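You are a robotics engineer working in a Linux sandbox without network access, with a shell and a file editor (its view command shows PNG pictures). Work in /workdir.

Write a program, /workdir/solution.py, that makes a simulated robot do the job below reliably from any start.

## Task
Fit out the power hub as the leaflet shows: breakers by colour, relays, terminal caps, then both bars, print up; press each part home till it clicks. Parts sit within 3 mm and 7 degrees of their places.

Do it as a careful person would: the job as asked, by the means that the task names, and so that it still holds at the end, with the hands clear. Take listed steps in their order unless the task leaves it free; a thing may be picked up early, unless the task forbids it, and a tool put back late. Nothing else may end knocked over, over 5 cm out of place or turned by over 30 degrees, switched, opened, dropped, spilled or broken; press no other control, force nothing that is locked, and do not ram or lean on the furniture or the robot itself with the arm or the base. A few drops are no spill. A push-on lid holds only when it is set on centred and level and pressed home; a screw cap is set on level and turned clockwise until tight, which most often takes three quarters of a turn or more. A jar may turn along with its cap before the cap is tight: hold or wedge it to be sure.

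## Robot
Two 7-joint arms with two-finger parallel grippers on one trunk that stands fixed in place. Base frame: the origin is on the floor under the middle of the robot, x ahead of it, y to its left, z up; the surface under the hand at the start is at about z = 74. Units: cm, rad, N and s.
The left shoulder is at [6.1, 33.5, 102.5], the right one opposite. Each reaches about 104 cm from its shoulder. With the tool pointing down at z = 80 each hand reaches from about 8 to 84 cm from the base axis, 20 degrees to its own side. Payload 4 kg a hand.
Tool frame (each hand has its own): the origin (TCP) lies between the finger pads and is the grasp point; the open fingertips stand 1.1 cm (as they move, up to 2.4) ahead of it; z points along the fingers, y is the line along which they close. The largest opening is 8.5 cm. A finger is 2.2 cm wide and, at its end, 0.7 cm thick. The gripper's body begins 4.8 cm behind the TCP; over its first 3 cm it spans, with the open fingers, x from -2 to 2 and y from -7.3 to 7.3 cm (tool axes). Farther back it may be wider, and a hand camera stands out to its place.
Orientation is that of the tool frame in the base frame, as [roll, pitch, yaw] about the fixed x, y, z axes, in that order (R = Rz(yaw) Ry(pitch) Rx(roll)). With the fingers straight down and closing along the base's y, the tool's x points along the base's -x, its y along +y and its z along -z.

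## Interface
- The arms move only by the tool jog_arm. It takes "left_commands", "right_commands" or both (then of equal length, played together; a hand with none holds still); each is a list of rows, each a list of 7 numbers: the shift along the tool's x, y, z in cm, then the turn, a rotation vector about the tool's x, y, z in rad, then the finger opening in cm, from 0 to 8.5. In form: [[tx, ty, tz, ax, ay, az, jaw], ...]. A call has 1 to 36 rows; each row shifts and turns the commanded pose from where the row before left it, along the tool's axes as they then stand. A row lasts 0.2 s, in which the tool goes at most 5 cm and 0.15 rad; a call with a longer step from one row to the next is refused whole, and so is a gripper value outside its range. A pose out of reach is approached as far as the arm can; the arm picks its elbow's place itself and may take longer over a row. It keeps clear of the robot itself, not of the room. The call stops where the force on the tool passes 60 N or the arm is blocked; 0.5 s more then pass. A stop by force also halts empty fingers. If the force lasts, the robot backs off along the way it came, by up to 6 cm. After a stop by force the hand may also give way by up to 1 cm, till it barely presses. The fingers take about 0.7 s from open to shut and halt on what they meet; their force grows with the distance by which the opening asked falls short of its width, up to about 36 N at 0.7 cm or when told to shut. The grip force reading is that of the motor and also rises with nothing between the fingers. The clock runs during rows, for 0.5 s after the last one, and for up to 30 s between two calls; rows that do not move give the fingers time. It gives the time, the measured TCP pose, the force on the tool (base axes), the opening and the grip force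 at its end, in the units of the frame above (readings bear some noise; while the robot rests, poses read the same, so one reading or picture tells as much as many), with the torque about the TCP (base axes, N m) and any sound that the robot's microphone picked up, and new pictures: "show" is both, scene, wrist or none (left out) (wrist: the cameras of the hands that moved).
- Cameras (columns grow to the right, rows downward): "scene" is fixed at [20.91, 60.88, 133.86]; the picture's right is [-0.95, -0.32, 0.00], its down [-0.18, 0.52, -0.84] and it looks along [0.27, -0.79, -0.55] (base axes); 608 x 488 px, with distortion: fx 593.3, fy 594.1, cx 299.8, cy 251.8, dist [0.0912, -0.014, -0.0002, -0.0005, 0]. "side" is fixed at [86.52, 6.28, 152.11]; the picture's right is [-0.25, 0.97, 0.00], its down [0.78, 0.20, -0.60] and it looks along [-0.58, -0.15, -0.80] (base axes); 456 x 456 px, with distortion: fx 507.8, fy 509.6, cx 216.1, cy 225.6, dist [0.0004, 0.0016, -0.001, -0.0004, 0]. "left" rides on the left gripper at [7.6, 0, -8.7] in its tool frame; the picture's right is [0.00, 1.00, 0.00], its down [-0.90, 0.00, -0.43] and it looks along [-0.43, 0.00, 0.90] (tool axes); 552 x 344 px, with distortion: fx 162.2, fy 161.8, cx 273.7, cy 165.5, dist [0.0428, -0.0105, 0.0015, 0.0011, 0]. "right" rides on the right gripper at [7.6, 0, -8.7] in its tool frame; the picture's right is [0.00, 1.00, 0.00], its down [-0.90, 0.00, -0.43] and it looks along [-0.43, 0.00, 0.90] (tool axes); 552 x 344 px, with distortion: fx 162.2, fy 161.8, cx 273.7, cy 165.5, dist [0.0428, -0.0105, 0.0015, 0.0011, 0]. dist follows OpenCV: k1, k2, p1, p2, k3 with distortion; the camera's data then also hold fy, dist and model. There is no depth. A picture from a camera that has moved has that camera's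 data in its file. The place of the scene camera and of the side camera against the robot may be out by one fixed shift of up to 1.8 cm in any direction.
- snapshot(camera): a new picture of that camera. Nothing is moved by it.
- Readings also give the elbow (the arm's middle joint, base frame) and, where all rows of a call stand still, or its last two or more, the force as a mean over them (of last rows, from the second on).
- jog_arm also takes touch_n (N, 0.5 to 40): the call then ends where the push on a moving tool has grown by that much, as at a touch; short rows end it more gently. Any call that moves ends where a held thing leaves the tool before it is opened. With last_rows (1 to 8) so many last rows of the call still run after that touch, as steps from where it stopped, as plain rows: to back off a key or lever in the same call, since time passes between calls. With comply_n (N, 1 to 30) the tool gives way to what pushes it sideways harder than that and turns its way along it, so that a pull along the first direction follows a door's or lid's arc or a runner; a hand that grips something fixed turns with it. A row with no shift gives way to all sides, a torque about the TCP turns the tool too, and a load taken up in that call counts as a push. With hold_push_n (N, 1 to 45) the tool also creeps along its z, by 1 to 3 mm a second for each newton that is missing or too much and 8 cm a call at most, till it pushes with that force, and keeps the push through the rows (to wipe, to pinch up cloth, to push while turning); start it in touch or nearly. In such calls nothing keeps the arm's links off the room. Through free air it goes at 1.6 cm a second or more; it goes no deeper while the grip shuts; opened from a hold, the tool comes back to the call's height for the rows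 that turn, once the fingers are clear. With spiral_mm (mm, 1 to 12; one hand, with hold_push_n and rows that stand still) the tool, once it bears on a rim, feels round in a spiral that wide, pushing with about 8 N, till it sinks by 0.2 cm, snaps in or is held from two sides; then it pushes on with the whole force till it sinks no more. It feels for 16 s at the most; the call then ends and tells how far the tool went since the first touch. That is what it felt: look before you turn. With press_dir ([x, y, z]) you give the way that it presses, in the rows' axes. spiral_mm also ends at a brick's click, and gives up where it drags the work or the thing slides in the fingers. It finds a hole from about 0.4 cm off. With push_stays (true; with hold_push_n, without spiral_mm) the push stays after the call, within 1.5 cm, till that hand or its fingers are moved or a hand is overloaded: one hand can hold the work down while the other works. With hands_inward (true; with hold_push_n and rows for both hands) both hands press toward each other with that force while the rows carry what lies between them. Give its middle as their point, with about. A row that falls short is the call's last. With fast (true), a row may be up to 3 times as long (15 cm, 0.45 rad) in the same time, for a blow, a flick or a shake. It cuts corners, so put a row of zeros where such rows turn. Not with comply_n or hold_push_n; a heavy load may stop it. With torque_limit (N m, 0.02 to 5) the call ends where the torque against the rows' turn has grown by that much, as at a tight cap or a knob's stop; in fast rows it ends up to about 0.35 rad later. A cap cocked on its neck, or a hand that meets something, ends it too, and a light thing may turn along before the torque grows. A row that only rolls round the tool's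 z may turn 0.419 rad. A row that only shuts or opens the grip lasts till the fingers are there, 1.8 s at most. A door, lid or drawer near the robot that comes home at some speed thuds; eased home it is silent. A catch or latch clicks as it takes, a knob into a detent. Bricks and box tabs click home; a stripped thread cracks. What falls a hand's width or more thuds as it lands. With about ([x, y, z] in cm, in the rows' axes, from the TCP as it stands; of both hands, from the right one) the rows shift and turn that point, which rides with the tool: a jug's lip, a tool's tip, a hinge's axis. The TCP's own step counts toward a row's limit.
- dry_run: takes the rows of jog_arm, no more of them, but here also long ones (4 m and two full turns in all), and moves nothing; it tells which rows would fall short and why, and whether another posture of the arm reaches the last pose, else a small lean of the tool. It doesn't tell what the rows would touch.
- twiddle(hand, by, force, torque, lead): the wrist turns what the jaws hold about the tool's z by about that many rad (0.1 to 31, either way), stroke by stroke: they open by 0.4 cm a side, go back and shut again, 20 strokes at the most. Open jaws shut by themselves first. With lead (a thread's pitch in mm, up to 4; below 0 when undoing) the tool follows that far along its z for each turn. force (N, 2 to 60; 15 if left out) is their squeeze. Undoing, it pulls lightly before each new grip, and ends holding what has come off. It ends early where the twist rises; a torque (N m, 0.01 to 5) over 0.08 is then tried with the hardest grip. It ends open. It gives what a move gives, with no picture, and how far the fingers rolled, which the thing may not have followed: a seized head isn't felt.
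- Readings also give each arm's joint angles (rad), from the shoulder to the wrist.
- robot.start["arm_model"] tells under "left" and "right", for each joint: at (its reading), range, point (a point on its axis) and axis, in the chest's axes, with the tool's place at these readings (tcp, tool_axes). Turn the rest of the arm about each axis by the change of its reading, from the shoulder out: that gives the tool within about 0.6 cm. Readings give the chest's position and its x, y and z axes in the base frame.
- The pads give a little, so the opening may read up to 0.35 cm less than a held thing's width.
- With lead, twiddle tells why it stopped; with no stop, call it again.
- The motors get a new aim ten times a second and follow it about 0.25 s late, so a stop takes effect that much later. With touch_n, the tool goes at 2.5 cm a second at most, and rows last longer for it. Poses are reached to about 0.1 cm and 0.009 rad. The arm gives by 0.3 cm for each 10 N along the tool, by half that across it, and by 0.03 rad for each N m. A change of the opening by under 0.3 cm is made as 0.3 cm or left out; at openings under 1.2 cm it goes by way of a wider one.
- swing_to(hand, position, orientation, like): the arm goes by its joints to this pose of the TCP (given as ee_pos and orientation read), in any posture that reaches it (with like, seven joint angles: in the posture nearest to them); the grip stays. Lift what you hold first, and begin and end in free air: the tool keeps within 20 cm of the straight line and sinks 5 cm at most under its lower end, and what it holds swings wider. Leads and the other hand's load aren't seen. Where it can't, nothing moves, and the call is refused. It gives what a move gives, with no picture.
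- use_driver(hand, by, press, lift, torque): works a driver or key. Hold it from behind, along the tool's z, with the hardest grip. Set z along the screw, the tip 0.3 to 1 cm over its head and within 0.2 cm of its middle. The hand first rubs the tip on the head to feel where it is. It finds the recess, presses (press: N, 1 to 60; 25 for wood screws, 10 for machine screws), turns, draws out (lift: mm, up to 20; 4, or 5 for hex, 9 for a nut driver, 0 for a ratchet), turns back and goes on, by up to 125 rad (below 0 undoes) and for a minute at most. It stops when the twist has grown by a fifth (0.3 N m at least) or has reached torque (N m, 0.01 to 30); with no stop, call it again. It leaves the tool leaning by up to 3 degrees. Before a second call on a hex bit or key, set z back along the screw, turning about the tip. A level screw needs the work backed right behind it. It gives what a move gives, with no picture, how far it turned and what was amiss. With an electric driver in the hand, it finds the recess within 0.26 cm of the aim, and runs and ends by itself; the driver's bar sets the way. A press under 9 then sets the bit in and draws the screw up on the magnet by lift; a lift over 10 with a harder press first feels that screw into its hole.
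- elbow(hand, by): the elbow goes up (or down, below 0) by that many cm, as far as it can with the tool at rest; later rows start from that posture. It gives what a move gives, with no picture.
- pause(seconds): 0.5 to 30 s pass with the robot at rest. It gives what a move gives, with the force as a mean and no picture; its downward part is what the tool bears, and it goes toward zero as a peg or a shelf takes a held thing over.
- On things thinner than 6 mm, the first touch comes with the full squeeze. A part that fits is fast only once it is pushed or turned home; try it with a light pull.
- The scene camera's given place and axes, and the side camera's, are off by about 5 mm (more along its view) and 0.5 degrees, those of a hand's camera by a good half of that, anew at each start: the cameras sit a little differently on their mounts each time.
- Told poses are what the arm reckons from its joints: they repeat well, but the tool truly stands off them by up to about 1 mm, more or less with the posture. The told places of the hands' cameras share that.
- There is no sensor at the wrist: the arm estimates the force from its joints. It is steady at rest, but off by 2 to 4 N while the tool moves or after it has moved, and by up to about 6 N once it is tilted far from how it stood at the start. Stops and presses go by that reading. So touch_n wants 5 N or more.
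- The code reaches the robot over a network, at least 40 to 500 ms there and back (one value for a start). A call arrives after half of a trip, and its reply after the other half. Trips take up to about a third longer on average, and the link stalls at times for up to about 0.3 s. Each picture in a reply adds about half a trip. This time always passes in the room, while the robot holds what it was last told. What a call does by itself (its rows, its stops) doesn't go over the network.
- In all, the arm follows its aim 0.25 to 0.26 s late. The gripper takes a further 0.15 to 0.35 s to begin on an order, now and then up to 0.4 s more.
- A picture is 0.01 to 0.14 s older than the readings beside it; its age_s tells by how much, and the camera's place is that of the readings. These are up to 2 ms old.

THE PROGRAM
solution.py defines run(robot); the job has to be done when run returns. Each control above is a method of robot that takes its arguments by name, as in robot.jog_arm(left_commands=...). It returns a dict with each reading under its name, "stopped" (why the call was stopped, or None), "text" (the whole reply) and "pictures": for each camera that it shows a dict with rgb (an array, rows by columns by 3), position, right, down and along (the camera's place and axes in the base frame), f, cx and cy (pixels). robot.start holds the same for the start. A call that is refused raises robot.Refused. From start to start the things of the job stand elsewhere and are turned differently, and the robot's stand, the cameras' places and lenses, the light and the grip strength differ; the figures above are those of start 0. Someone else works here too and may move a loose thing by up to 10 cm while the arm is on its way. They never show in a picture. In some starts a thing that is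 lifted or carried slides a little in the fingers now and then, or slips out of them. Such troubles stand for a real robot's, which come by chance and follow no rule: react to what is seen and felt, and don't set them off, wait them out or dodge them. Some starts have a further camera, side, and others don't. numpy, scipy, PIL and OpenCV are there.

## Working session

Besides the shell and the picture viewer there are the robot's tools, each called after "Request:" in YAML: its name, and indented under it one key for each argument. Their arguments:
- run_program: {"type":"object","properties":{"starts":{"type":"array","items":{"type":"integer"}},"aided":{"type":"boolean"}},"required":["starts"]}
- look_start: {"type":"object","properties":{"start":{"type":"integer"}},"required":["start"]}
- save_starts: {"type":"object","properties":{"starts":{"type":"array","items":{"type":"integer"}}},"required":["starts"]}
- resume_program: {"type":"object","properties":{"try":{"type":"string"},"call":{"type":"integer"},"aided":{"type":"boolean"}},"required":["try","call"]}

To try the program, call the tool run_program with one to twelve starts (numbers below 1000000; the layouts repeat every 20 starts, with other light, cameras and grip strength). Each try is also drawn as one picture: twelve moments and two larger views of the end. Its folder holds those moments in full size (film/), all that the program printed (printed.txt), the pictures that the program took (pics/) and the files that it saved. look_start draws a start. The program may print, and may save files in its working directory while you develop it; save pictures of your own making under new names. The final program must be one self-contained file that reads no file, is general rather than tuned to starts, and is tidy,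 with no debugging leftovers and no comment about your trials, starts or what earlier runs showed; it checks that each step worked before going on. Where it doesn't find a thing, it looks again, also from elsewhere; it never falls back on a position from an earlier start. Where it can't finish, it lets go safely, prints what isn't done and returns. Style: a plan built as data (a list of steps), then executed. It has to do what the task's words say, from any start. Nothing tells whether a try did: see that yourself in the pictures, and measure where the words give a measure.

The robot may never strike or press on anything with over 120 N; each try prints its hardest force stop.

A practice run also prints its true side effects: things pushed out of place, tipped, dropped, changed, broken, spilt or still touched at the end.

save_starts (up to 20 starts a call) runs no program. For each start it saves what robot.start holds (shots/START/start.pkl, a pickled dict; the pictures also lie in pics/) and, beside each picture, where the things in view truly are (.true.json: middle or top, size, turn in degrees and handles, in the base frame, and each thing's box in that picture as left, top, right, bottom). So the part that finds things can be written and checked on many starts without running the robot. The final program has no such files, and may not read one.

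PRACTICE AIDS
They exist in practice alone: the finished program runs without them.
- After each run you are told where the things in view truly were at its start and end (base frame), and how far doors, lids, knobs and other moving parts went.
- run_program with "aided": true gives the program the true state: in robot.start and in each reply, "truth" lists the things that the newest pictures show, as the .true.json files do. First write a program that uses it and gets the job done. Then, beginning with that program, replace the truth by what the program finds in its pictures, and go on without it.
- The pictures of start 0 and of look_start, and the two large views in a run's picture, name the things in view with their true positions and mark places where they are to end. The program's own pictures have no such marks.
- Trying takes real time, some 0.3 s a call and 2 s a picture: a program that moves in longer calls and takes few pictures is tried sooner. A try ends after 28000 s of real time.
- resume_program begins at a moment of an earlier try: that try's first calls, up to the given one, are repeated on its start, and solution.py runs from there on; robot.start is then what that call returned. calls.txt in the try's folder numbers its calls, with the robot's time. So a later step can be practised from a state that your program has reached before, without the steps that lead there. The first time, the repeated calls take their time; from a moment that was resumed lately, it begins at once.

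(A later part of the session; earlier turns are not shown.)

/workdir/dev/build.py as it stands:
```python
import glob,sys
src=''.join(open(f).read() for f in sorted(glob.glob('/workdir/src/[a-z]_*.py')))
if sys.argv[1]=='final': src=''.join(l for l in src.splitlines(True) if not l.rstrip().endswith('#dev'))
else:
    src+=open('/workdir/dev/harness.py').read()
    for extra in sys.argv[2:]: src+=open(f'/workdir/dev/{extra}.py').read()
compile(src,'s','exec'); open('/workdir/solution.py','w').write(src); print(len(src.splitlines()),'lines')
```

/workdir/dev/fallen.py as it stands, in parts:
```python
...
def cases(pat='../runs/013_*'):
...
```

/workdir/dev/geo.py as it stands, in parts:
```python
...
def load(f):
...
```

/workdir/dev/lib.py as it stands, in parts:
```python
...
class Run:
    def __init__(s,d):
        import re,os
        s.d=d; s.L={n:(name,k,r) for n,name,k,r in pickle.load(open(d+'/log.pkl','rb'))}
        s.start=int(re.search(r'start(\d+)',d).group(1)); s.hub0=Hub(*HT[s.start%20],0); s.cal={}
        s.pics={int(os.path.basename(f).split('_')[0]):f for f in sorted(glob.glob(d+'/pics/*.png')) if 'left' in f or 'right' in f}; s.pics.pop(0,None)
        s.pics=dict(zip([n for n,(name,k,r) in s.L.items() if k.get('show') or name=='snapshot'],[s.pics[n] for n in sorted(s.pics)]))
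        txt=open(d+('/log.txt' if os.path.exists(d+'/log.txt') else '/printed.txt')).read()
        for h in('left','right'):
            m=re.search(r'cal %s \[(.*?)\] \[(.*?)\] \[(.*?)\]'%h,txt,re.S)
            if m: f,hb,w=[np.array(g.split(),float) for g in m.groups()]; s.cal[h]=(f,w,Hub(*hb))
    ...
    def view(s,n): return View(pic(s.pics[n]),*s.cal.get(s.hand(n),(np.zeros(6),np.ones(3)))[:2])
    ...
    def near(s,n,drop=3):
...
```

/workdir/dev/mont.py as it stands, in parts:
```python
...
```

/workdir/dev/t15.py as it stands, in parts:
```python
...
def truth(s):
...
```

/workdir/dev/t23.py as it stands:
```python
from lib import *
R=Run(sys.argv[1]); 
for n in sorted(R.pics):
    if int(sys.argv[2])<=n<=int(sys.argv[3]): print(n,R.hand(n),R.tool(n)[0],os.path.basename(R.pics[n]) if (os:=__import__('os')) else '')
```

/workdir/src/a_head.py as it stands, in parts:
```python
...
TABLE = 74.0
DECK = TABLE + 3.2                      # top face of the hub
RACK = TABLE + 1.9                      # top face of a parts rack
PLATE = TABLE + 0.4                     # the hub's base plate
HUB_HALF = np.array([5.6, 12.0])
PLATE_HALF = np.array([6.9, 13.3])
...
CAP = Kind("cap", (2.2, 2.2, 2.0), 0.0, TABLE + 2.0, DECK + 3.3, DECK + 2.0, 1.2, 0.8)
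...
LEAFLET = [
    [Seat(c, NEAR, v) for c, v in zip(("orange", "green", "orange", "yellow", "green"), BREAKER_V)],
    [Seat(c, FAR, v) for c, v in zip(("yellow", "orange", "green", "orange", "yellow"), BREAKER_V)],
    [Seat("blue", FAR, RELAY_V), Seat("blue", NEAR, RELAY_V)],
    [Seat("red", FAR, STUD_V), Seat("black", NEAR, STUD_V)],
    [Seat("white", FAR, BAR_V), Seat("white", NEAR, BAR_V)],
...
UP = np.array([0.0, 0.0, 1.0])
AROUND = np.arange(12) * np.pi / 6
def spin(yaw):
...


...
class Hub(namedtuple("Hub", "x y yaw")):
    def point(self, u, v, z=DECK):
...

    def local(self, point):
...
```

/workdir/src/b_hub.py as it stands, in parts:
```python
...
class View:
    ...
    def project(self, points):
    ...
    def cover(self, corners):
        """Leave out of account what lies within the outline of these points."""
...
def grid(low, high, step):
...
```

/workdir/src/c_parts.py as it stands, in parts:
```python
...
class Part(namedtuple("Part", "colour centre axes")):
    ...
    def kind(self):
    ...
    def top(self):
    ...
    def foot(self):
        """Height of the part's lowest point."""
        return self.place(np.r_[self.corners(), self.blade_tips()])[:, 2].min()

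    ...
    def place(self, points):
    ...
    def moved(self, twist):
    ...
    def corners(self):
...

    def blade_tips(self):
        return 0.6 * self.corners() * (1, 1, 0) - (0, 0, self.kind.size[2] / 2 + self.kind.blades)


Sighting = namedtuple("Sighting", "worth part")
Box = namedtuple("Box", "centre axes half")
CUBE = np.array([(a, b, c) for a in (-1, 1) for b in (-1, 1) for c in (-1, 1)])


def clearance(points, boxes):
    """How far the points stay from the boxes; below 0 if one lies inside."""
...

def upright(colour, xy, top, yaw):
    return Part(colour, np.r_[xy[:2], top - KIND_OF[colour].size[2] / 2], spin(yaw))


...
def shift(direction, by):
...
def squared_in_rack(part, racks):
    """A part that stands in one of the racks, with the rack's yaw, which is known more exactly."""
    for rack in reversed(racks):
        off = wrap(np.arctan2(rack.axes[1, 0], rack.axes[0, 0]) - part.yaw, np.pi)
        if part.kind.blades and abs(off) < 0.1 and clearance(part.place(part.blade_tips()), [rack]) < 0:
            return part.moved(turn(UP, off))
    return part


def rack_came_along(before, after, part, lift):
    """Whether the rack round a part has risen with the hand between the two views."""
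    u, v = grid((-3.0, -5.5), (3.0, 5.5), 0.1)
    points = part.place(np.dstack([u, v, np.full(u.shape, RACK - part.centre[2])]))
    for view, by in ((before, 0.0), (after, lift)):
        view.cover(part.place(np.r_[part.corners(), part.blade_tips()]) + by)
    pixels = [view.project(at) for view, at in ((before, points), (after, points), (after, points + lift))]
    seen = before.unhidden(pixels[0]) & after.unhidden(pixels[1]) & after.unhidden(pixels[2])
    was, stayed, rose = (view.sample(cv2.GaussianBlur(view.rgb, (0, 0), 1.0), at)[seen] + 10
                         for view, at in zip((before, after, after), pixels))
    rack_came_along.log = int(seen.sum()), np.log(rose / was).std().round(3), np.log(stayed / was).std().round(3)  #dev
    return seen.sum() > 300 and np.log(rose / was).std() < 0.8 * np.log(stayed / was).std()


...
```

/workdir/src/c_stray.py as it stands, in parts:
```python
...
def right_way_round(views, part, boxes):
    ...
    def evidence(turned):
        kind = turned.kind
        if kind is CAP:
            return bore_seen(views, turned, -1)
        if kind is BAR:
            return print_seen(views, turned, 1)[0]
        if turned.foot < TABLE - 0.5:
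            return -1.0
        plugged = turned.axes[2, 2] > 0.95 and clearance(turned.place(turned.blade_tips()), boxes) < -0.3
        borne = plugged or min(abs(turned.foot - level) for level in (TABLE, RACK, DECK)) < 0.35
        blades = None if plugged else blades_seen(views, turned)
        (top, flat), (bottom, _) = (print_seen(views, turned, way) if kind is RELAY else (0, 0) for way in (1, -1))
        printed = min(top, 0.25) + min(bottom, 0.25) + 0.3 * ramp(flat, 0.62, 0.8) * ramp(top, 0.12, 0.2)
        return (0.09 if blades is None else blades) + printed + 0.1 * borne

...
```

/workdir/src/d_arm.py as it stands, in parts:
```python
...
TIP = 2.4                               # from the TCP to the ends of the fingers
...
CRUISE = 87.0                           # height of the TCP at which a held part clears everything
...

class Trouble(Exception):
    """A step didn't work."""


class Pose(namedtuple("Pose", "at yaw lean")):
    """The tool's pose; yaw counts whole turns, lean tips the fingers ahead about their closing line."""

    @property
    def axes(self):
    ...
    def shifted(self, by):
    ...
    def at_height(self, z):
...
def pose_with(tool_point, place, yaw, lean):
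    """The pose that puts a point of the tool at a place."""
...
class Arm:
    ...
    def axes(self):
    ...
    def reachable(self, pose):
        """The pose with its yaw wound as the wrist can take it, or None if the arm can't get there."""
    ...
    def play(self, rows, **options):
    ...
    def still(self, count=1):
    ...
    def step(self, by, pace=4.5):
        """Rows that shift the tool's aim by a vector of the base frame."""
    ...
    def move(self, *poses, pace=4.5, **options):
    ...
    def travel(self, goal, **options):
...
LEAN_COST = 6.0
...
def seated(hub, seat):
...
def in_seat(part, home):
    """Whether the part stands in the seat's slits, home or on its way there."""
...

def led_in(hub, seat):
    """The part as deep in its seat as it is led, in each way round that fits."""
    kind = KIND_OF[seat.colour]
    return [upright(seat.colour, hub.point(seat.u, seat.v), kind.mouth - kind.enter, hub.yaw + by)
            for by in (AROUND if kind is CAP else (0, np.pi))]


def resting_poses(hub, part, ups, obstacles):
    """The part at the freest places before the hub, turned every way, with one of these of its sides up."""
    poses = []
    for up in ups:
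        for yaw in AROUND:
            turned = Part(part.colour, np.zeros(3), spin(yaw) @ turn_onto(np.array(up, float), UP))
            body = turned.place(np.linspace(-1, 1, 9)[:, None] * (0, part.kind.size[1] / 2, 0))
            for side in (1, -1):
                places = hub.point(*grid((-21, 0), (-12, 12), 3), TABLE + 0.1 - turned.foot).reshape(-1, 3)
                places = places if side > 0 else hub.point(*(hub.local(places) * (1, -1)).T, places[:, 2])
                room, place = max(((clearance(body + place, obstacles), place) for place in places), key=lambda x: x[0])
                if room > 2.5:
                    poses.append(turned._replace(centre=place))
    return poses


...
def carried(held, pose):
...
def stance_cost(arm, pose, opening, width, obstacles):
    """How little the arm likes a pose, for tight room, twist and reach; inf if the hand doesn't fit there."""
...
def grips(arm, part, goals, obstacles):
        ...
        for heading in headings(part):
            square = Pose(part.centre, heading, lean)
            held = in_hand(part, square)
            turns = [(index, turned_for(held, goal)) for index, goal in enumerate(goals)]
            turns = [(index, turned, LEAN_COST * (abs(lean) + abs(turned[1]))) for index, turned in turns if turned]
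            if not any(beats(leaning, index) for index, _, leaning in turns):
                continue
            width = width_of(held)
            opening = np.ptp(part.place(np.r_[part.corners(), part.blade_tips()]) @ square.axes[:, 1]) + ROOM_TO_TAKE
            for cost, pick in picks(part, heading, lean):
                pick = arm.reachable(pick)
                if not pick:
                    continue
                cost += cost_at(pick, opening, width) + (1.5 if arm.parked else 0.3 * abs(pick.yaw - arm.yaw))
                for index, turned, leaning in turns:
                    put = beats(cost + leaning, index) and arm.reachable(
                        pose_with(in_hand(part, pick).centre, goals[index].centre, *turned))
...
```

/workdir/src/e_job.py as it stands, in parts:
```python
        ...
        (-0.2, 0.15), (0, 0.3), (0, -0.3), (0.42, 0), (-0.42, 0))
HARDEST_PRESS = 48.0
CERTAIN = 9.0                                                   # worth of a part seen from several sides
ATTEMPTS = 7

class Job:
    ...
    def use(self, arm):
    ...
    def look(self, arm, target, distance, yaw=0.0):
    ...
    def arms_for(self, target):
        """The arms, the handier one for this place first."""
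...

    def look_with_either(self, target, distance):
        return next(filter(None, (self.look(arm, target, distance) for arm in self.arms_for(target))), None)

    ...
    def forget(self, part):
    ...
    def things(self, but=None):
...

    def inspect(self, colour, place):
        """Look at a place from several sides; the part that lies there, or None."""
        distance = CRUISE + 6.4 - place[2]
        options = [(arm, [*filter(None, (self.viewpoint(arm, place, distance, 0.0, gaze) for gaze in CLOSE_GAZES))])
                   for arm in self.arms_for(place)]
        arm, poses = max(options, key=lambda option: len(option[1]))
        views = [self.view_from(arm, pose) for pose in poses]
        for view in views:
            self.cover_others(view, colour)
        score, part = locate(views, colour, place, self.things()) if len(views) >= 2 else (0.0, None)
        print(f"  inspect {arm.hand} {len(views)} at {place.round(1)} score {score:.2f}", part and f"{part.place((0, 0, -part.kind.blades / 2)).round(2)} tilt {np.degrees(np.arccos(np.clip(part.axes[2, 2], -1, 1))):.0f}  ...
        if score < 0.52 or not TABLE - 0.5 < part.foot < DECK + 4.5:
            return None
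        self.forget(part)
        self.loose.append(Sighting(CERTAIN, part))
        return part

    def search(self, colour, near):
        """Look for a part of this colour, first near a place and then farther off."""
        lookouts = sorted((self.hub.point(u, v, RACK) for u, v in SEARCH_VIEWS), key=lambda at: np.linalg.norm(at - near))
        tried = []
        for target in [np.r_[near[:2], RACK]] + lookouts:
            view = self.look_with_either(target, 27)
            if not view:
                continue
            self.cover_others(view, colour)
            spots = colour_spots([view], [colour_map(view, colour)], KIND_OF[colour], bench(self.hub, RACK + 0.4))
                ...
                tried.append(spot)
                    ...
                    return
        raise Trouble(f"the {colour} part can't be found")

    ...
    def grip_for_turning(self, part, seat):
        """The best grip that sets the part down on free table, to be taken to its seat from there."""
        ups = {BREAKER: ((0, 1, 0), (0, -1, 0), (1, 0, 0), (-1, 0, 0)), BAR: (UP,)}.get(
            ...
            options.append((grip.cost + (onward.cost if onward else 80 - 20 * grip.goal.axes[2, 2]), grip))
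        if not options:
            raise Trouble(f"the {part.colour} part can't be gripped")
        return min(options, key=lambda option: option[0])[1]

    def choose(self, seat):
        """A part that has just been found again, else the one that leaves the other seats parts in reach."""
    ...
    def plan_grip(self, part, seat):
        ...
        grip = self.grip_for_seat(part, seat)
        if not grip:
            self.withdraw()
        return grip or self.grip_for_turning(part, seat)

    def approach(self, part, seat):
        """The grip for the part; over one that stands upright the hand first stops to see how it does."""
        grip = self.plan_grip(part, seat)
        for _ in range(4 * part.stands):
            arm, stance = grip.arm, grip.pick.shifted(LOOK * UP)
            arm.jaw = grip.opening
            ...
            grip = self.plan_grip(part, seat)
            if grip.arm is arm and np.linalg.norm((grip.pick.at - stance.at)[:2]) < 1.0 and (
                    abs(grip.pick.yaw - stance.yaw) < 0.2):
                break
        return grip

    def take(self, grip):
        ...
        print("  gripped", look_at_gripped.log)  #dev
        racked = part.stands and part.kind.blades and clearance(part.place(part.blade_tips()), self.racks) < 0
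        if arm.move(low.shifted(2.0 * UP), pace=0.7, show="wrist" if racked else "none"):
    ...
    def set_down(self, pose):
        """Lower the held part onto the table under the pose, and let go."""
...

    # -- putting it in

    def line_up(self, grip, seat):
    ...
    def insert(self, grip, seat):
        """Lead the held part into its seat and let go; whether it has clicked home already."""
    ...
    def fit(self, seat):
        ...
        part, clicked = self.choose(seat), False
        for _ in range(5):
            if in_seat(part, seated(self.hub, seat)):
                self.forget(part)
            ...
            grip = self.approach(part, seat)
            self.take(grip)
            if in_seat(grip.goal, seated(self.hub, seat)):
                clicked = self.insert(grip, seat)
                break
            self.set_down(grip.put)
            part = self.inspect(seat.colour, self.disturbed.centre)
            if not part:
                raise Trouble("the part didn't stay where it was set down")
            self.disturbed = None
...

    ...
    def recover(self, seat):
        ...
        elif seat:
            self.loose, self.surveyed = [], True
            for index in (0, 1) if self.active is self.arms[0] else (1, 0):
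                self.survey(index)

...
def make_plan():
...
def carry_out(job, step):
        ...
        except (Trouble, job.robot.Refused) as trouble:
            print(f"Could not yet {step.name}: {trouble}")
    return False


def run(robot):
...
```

```bash
cd /workdir/dev; cat t16.py; cat > t24.py <<'E'
from lib import *
R=Run(sys.argv[1]); at=np.array(eval(sys.argv[2]),float); r=int(sys.argv[3]); T=[]
for n in map(int,sys.argv[4:]):
    v=R.view(n); c=v.project(at).round().astype(int); z=330/(2*r)
    M=np.array([[z,0,-(c[0]-r)*z],[0,z,-(c[1]-r)*z]],float)
    T.append(cv2.warpAffine(np.ascontiguousarray(v.picture['rgb'][...,::-1]),M,(330,330),flags=cv2.INTER_CUBIC))
cv2.imwrite('../v/a.png',np.hstack(T))
E
python3 t24.py ../runs/015_start121 "(37.3,-17.5,75.3)" 60 43 44 45 46
```

```text
# offline planner test from the true layouts
from t15 import *
import io,contextlib
import os
FOOT=pickle.load(open("foot.pkl","rb")) if os.path.exists("foot.pkl") else {}
class Fake:
    Refused=KeyError
    def __init__(s,n): s.start=pickle.load(open(f'/workdir/shots/{n}/start.pkl','rb')); s.dry=0
    def dry_run(s,**k):
        s.dry+=1; rows=list(k.values())[0]; assert len(rows)<=36,len(rows); return {'text':'ok'}
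def setup(n):
    job=Job(Fake(n)); job.hub=Hub(*HT[n],0.); job.withdraw=lambda:None; job.room=surroundings(job.hub,*FOOT.get(n,(10,0)))
    for a in job.arms:
        a.hub=job.hub; a.parked=True; a.yaw=a.side*.5
        p=Pose(PARKED*(1,a.side,1),a.yaw,0.); a.reply={a.hand+'_ee_pos':p.at,a.hand+'_orientation':Rotation.from_matrix(p.axes).as_euler('xyz')}
    seen=[]
    for t in truth(n):
        c=col(t); p=upright(c,t['centre'],KIND_OF[c].rest,np.radians(t['yaw'])+np.pi/2)
        job.loose.append(Sighting(1,p))
    for side in (1,-1): job.racks.append(rack_of([x.part for x in job.loose if x.part.kind.blades and side*job.hub.local(x.part.centre)[1]>0]))
    return job
if __name__=='__main__':
  for n in map(int,sys.argv[1:]):
    job=setup(n); out=[]; t0=time.time()
    for seat in (s for g in LEAFLET for s in g):
        part=job.choose(seat); g=job.grip_for_seat(part,seat)
        if g is None: out.append('NONE')
        else:
            out.append(f"{g.arm.hand[0]}{g.cost:.0f}"+(f"/{g.pick.lean:.2f}" if g.pick.lean else '')+('E' if part.kind is BREAKER and g.opening>3 else ''))
            for a in job.arms: a.parked=a is not g.arm
            g.arm.yaw=g.put.yaw; job.active=g.arm
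        try: job.pressing_pose(seat)
        except Trouble: out.append('NOPRESS')
        job.forget(part); job.fitted.append(seat)
    print(n,' '.join(out),f'{time.time()-t0:.0f}s',flush=True)
```

View /workdir/v/a.png

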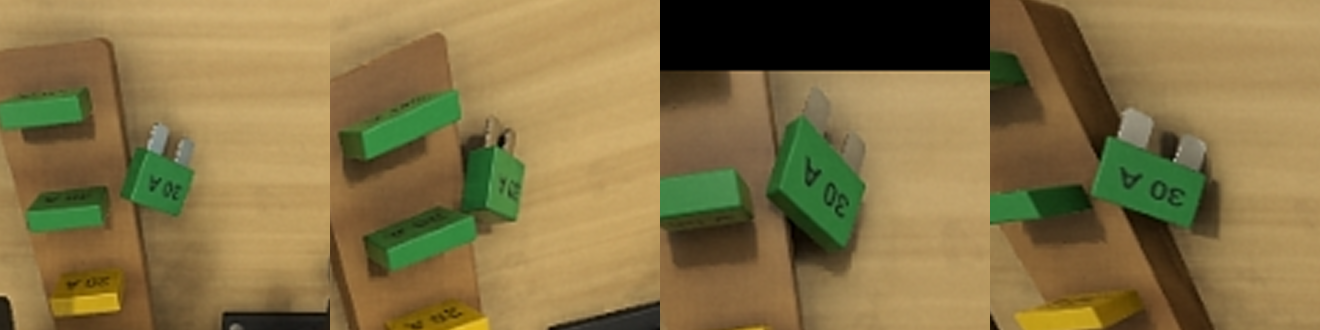

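```bash
cd /workdir; for d in runs/*; do f=$d/log.txt; [ -f $f ] || f=$d/printed.txt; if grep -q "left the tool" $f $d/calls.txt 2>/dev/null; then echo "$d: $(grep -n "left the tool" $f | cut -c1-110 | head -3)"; fi; done | head -30; ls runs | cut -d_ -f1 | uniq -c | tr '\n' ' '; cd dev; cat fallen.py; python3 - <<'E'
from fallen import *
for c in cases('../runs/013_*'):
    if c['colour']=='white': print(c['id'],c['truth']['centre'],c['truth']['tilt'])
E
```

```text
runs/011_start4: 12:    ! 24 stopped in row 12 (left hand): the held thing left the tool; the commanded pose is now the measure
14:Could not fit the orange breaker at 1.0 in the near row: the left arm was stopped: stopped in row 12 (left 
27:    ! 52 stopped in row 11 (left hand): the held thing left the tool; the commanded pose is now the measure
runs/012_start12: 73:    ! 173 stopped in row 4 (left hand): the held thing left the tool; the commanded pose is now the measure
75:Could not fit the blue relay at 6.2 in the far row: the left arm was stopped: stopped in row 4 (left hand):
runs/015_start127: 184:    ! 640 stopped in row 8 (right hand): the held thing left the tool; the commanded pose is now the measu
      1 002       1 003       1 004       1 005       1 006       1 007       1 008       1 009       6 010       8 011      12 012       8 013       6 014       6 015 from lib import *
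def cases(pat='../runs/013_*'):
    for d in sorted(glob.glob(pat)):
        try: I=pickle.load(open(d+'/index.pkl','rb'))
        except FileNotFoundError: continue
        R=Run(d)
        for k,c in enumerate(I):
            if not c['calls']: continue
            T=[t for t in R.L[c['calls'][-2]][2]['truth'] if t['name']==c['truth']['name']]
            if T: 
                t=min(T,key=lambda t:np.linalg.norm(np.subtract(t['centre'],c['truth']['centre'])))
                c['truth']=t
            c['R']=R; c['id']=f"{R.start}.{k}"; yield c
if __name__=='__main__':
    tiles=[]
    for c in cases():
        if c['colour'] in sys.argv[1].split(','):
            R=c['R']
            for n in (c['calls'][:-1]+[c['calls'][-1]])[:4]:
                o=draw(R.view(n),[Part('orange',np.array(c['truth']['centre']),np.eye(3))],zoom=3,r=27,cols=())
                cv2.putText(o,f"{c['id']} t{c['truth']['tilt']}",(3,14),0,.45,(255,255,255)); tiles.append(o)
    tiles=tiles[int(sys.argv[2])*4:int(sys.argv[3])*4]
    while len(tiles)%8: tiles.append(tiles[0]*0)
    cv2.imwrite('../v/a.png',np.vstack([np.hstack(tiles[i:i+8]) for i in range(0,len(tiles),8)]))
103.8 [40.6, -0.9, 75.5] 0
106.7 [72.4, -4.7, 74.5] 0
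108.7 [64.0, -3.3, 79.9] 0
111.8 [43.5, 0.5, 74.5] 0
113.5 [37.1, -9.4, 74.5] 0
116.7 [61.9, -4.3, 76.7] 86
116.8 [52.9, -6.6, 74.5] 0
118.7 [49.3, -9.0, 74.5] 0
```

```bash
cd /workdir/dev; python3 t23.py ../runs/015_start123 944 1000 | head; python3 t23.py ../runs/015_start122 400 460 | tail -8
```

```text
946 left [32.07 16.14 84.62] 1063_left.png
947 left [37.08  2.49 84.71] 1064_left.png
948 left [42.43 16.24 84.69] 1218_left.png
949 left [32.69 30.76 84.68] 1224_left.png
405 right [ 52.07 -25.08  93.88] 466_right.png
406 left [ 42.07  41.04 104.98] 561_left.png
409 left [ 42.07  41.04 104.98] 567_left.png
412 left [ 42.08  41.04 104.98] 568_left.png
413 left [ 42.07  41.04 104.98] 569_left.png
414 left [ 42.07  41.04 104.98] 570_left.png
415 left [ 42.08  41.03 104.98] 571_left.png
416 left [ 42.08  41.04 104.98] 574_left.png
```

```bash
cd /workdir/dev; sed -i "s/if k.get('show') or name/if k.get('show','none')!='none' or name/" lib.py; python3 t23.py ../runs/015_start123 944 1000 | head -5; python3 t23.py ../runs/015_start122 400 470 | tail -6;  python3 t24.py ../runs/015_start123 "(31.6,16.1,75.1)" 25 946 947 948 949
```

```text
946 left [32.07 16.14 84.62] 998_left.png
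947 left [37.08  2.49 84.71] 999_left.png
948 left [42.43 16.24 84.69] 1000_left.png
949 left [32.69 30.76 84.68] 1001_left.png
409 right [34.47  3.14 77.19] 459_right.png
412 right [37.9   3.23 93.85] 462_right.png
413 right [35.42  3.02 84.7 ] 463_right.png
414 right [39.87 -9.69 84.7 ] 464_right.png
415 right [45.11  3.1  84.72] 465_right.png
416 right [39.9  15.91 84.59] 466_right.png
```

View /workdir/v/a.png

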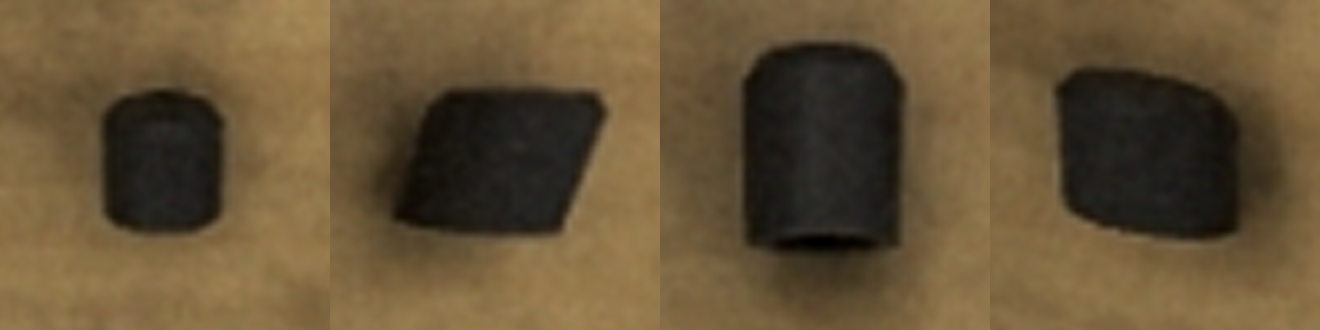

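```bash
cd /workdir; cp -r src dev/src_v2; python3 - <<'E'
import re
def sub(f,a,b):
    s=open(f).read(); assert s.count(a)==1,(f,a,s.count(a)); open(f,'w').write(s.replace(a,b))
sub('src/c_parts.py','''    def blade_tips(self):
        return 0.6 * self.corners() * (1, 1, 0) - (0, 0, self.kind.size[2] / 2 + self.kind.blades)
''','''    def blade_tips(self):
        return 0.6 * self.corners() * (1, 1, 0) - (0, 0, self.kind.size[2] / 2 + self.kind.blades)

    def bulk(self):
        """Points all along the part, in the base frame."""
        return self.place(np.concatenate([self.corners() * (1, share, 1) for share in np.linspace(0, 1, 7)]
                                         + [self.blade_tips()]))
''')
sub('src/c_parts.py','return self.place(np.r_[self.corners(), self.blade_tips()])[:, 2].min()','return self.bulk()[:, 2].min()')
sub('src/c_parts.py','view.cover(part.place(np.r_[part.corners(), part.blade_tips()]) + by)','view.cover(part.bulk() + by)')
sub('src/d_arm.py','np.ptp(part.place(np.r_[part.corners(), part.blade_tips()]) @ square.axes[:, 1])','np.ptp(part.bulk() @ square.axes[:, 1])')
sub('src/d_arm.py','''class Trouble(Exception):
    """A step didn't work."""
''','''class Trouble(Exception):
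    """A step didn't work."""


class Hopeless(Trouble):
    """A step didn't work, and trying again won't help."""
''')
sub('src/d_arm.py','''def led_in(hub, seat):''','''def could_rest(part, hub, things):
    """Whether the part would lie on something, rather than inside the hub or the table, or in the air."""
    in_hub = (np.abs(hub.local(part.centre)) < HUB_HALF).all() and part.centre[2] < DECK + 0.2
    borne = part.foot < PLATE + 0.3 or clearance(part.bulk(), things) < 0.7
    return borne and not in_hub and part.foot > TABLE - 0.5


def led_in(hub, seat):''')
f='src/e_job.py'
sub(f,'''    def look_with_either(self, target, distance):
        return next(filter(None, (self.look(arm, target, distance) for arm in self.arms_for(target))), None)''',
'''    def look_with_either(self, target, distance, yaw=0.0):
        return next(filter(None, (self.look(arm, target, distance, yaw) for arm in self.arms_for(target))), None)''')
sub(f,'''    def inspect(self, colour, place):
        """Look at a place from several sides; the part that lies there, or None."""''','''    def inspect(self, colour, place, expected=None):
        """Look at a place from several sides; the part that lies there, or None."""''')
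sub(f,'''        if score < 0.52 or not TABLE - 0.5 < part.foot < DECK + 4.5:
            return None
''','''        if score < 0.52 or not could_rest(part, self.hub, self.things()):
            return None
        if expected and part.kind is CAP and abs(part.axes[2, 2]) < 0.5 and part.axes[:, 2] @ expected.axes[:, 2] < -0.7:
            part = part._replace(axes=part.axes * (1, -1, -1))      # the ends of a lying cap look much alike
''')
sub(f,'''        for target in [np.r_[near[:2], RACK]] + lookouts:
            view = self.look_with_either(target, 27)''','''        for yaw, target in product((0.0, 1.8), [np.r_[near[:2], RACK]] + lookouts):
            view = self.look_with_either(target, 27, yaw)''')
sub(f,'''raise Trouble(f"the {colour} part can't be found")''','''raise Hopeless(f"the {colour} part can't be found")''')
sub(f,'''        """The best grip that sets the part down on free table, to be taken to its seat from there."""''','''        """The best grip that sets the part down on free table, to be taken to its seat from there, or None."""''')
sub(f,'''        if not options:
            raise Trouble(f"the {part.colour} part can't be gripped")
        return min(options, key=lambda option: option[0])[1]

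    def choose''','''        return min(options, key=lambda option: option[0])[1] if options else None

    def choose''')
sub(f,'''        """The grip for the part; over one that stands upright the hand first stops to see how it does."""
        grip = self.plan_grip(part, seat)
        for _ in range(4 * part.stands):
            arm, stance''','''        """The grip for the part, or None; over one that stands upright the hand first stops to see how it does."""
        grip = self.plan_grip(part, seat)
        for _ in range(4 if grip and part.stands else 0):
            arm, stance''')
sub(f,'''            if grip.arm is arm and np.linalg.norm((grip.pick.at - stance.at)[:2]) < 1.0 and (
                    abs(grip.pick.yaw - stance.yaw) < 0.2):
                break''','''            if not grip:
                raise Trouble(f"the {seat.colour} part can't be gripped where it stands")
            if grip.arm is arm and np.linalg.norm((grip.pick.at - stance.at)[:2]) < 1.0 and (
                    abs(grip.pick.yaw - stance.yaw) < 0.2):
                break''')
sub(f,'''    # -- putting it in
''','''    def draw_clear(self, part):
        """Draw a part that is too cramped to be gripped toward free table, with the fingertips on its top."""
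        obstacles, bulk = self.room[1:] + self.things(part), part.bulk()
        if clearance(bulk, obstacles) > 3.0 or plugged_in(part, obstacles):
            raise Trouble(f"the {part.colour} part can't be gripped")
        ways = [DRAW * spin(yaw)[:, 0] for yaw in AROUND]
        ways = [way for way in ways if self.hub.local(part.centre + way)[0] > TABLE_EDGE + 4]
        way = max(ways, key=lambda way: sum(clearance(bulk + share * way, obstacles) for share in (0.25, 0.5, 1)))
        options = []
        for arm, yaw, lean in product(self.arms, AROUND, (0.0, 0.3, -0.3, 0.5, -0.5)):
            pose = arm.reachable(pose_with((0, 0, TIP), part.centre + 0.3 * UP, yaw, lean))
            if pose and arm.reachable(pose.shifted(way)):
                cost = sum(stance_cost(arm, pose.shifted(share * way), 0.0, 0.0, obstacles) for share in (0, 0.5, 1))
                options.append((cost + LEAN_COST * abs(lean), arm, pose))
        cost, arm, pose = min(options, key=lambda option: option[0], default=(np.inf, None, None))
        print("  draw", way.round(1), cost, pose)  #dev
        if cost == np.inf:
            raise Trouble(f"the {part.colour} part can't be reached")
        self.use(arm)
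        arm.jaw = 0.0
        arm.travel(pose.shifted(3.0 * UP))
        self.forget(part)
        self.disturbed = part.moved(shift(way, 0.7))
        arm.move(pose, pace=0.2, touch_n=6)
        arm.play(arm.step(way, pace=0.4), hold_push_n=6)
        arm.play(arm.step(3.0 * UP, pace=1.0))

    # -- putting it in
''')
sub(f,'''        for _ in range(5):
            if in_seat(part, seated(self.hub, seat)):''','''        for _ in range(6):
            if in_seat(part, seated(self.hub, seat)):''')
sub(f,'''            self.take(grip)
            if in_seat(grip.goal, seated(self.hub, seat)):
                clicked = self.insert(grip, seat)
                break
            self.set_down(grip.put)
            part = self.inspect(seat.colour, self.disturbed.centre)
            if not part:
                raise Trouble("the part didn't stay where it was set down")''','''            if grip:
                self.take(grip)
                if in_seat(grip.goal, seated(self.hub, seat)):
                    clicked = self.insert(grip, seat)
                    break
                self.set_down(grip.put)
            else:
                self.draw_clear(part)
            part = self.inspect(seat.colour, self.disturbed.centre, self.disturbed)
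            if not part:
                raise Trouble("the part didn't stay where it was put")''')
sub(f,'''            self.loose, self.surveyed = [], True
''','''            self.loose, self.surveyed = [seen for seen in self.loose if seen.worth == CERTAIN], True
''')
sub(f,'''            print(f"Could not yet {step.name}: {trouble}")
''','''            print(f"Could not yet {step.name}: {trouble}")
            if isinstance(trouble, Hopeless):
                break
''')
sub(f,'''HARDEST_PRESS = 48.0
''','''HARDEST_PRESS = 48.0
DRAW = 4.5                                                      # how far a cramped part is drawn clear
''')
sub(f,"racked = part.stands and part.kind.blades and clearance(part.place(part.blade_tips()), self.racks) < 0","racked = plugged_in(part, self.racks)")
sub('src/a_head.py','''HUB_HALF = np''','''TABLE_EDGE = -26.0                      # u of the table's near edge
HUB_HALF = np''')
sub('src/c_parts.py','''def upright(colour''','''def plugged_in(part, boxes):
    """Whether the part stands with its blades in one of the boxes."""
    return bool(part.kind.blades) and part.axes[2, 2] > 0.95 and clearance(part.place(part.blade_tips()), boxes) < -0.3


def upright(colour''')
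sub('src/c_parts.py',"if part.kind.blades and abs(off) < 0.1 and clearance(part.place(part.blade_tips()), [rack]) < 0:","if abs(off) < 0.1 and plugged_in(part, [rack]):")
sub('src/c_stray.py',"plugged = turned.axes[2, 2] > 0.95 and clearance(turned.place(turned.blade_tips()), boxes) < -0.3","plugged = plugged_in(turned, boxes)")
E
python3 - <<'E'
import pickle,numpy as np,glob,json
HT=pickle.load(open('/workdir/dev/hubs_true.pkl','rb')); print(HT)
E
cd dev; python3 -c "
from t15 import *
for n in range(20):
    T=truth(n); print(n,HT[n],min(t['centre'][0] for t in T if 'hub' not in t['name'])-HT[n][0], end=' | ')
"
```

```text
{0: (52.5, -6), 1: (52.5, -1), 2: (52.5, -6), 3: (52.5, 4), 4: (52.5, 4), 5: (57.5, -6), 6: (62.5, -1), 7: (62.5, -6), 8: (67.5, -1), 9: (62.5, -1), 10: (52.5, -1), 11: (57.5, 4), 12: (57.5, -6), 13: (52.5, -6), 14: (62.5, -6), 15: (52.5, 4), 16: (72.5, -6), 17: (67.5, -6), 18: (62.5, -6), 19: (62.5, 4)}
0 (52.5, -6) -20.4 | 1 (52.5, -1) -22.9 | 2 (52.5, -6) -21.0 | 3 (52.5, 4) -23.3 | 4 (52.5, 4) -22.8 | 5 (57.5, -6) -23.700000000000003 | 6 (62.5, -1) -22.799999999999997 | 7 (62.5, -6) -25.200000000000003 | 8 (67.5, -1) -21.200000000000003 | 9 (62.5, -1) -22.299999999999997 | 10 (52.5, -1) -22.9 | 11 (57.5, 4) -22.799999999999997 | 12 (57.5, -6) -21.799999999999997 | 13 (52.5, -6) -23.7 | 14 (62.5, -6) -23.200000000000003 | 15 (52.5, 4) -19.4 | 16 (72.5, -6) -24.1 | 17 (67.5, -6) -20.9 | 18 (62.5, -6) -21.5 | 19 (62.5, 4) -23.0 | 
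```

```bash
cd /workdir; python3 - <<'E'
def sub(f,a,b):
    s=open(f).read(); assert s.count(a)==1,(f,a,s.count(a)); open(f,'w').write(s.replace(a,b))
sub('src/a_head.py','TABLE_EDGE = -26.0                      # u of the table\'s near edge','FOREFIELD = (-21.0, -12.0)              # u of the free strip of table before the hub')
sub('src/d_arm.py','grid((-21, 0), (-12, 12), 3)','grid((FOREFIELD[0], 0), (FOREFIELD[1], 12), 3)')
sub('src/e_job.py','''        ways = [way for way in ways if self.hub.local(part.centre + way)[0] > TABLE_EDGE + 4]
''','''        ways = [way for way in ways if way[0] > 0 or self.hub.local(part.centre + way)[0] > FOREFIELD[0]]
''')
E
cat > dev/leans.py <<'E'
_plain_run = _run
def _run(robot):
    global make_plan
    rng = np.random.default_rng(int(abs(robot.start['left_ee_pos'][0]) * 1000))
    seats = [s for g in LEAFLET for s in g]
    chosen = [seats[k] for k in [*sorted(rng.choice(10, 4, replace=False)), rng.choice([10, 11]), rng.choice([12, 13])]]
    doomed = set(chosen)
    plan = make_plan(); make_plan = lambda: [s for s in plan if s.action is not Job.check and (s.action is not Job.fit or s.arguments[0] in chosen)]
    line_up = Job.line_up
    def dropping(self, grip, seat):
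        if seat not in doomed: return line_up(self, grip, seat)
        doomed.remove(seat); arm = grip.arm
        for _ in range(200):
            if rng.random() < 0.5:
                r = self.racks[0 if arm.side > 0 else 1]
                at = r.centre + r.axes @ (rng.choice([-1, 1]) * rng.uniform(2.3, 2.9), rng.uniform(-9, 9), 0); top = RACK + 2.4
            else:
                at = self.hub.point(*((-rng.uniform(5.5, 6.4), rng.uniform(-12, 12)) if rng.random() < .6 else (rng.uniform(-5, 5), arm.side * rng.uniform(12, 12.7)))); top = DECK + 0.8
            pose = arm.reachable(pose_with(self.held.centre, at, rng.uniform(0, 6.3), rng.uniform(-.4, .4)))
            if pose:
                pose = pose.shifted((top - carried(self.held, pose).foot) * UP)
                if arm.reachable(pose) and stance_cost(arm, pose, arm.gap + 1.3, 0.0, self.room + self.things()) < 50 and clearance(carried(self.held, pose).bulk(), self.things()) > 0.2: break
        arm.travel(pose)
        arm.jaw = arm.gap + 1.2; arm.play(arm.still(3)); arm.move(pose.at_height(CRUISE)); self.disturbed, self.held = carried(self.held, pose), None
        print('  DROPPED at', pose.at.round(1))
        raise Trouble('DROPPED')
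    Job.line_up = dropping
    _plain_run(robot)
E
python3 dev/build.py dev leans
```

```text
1883 lines
```

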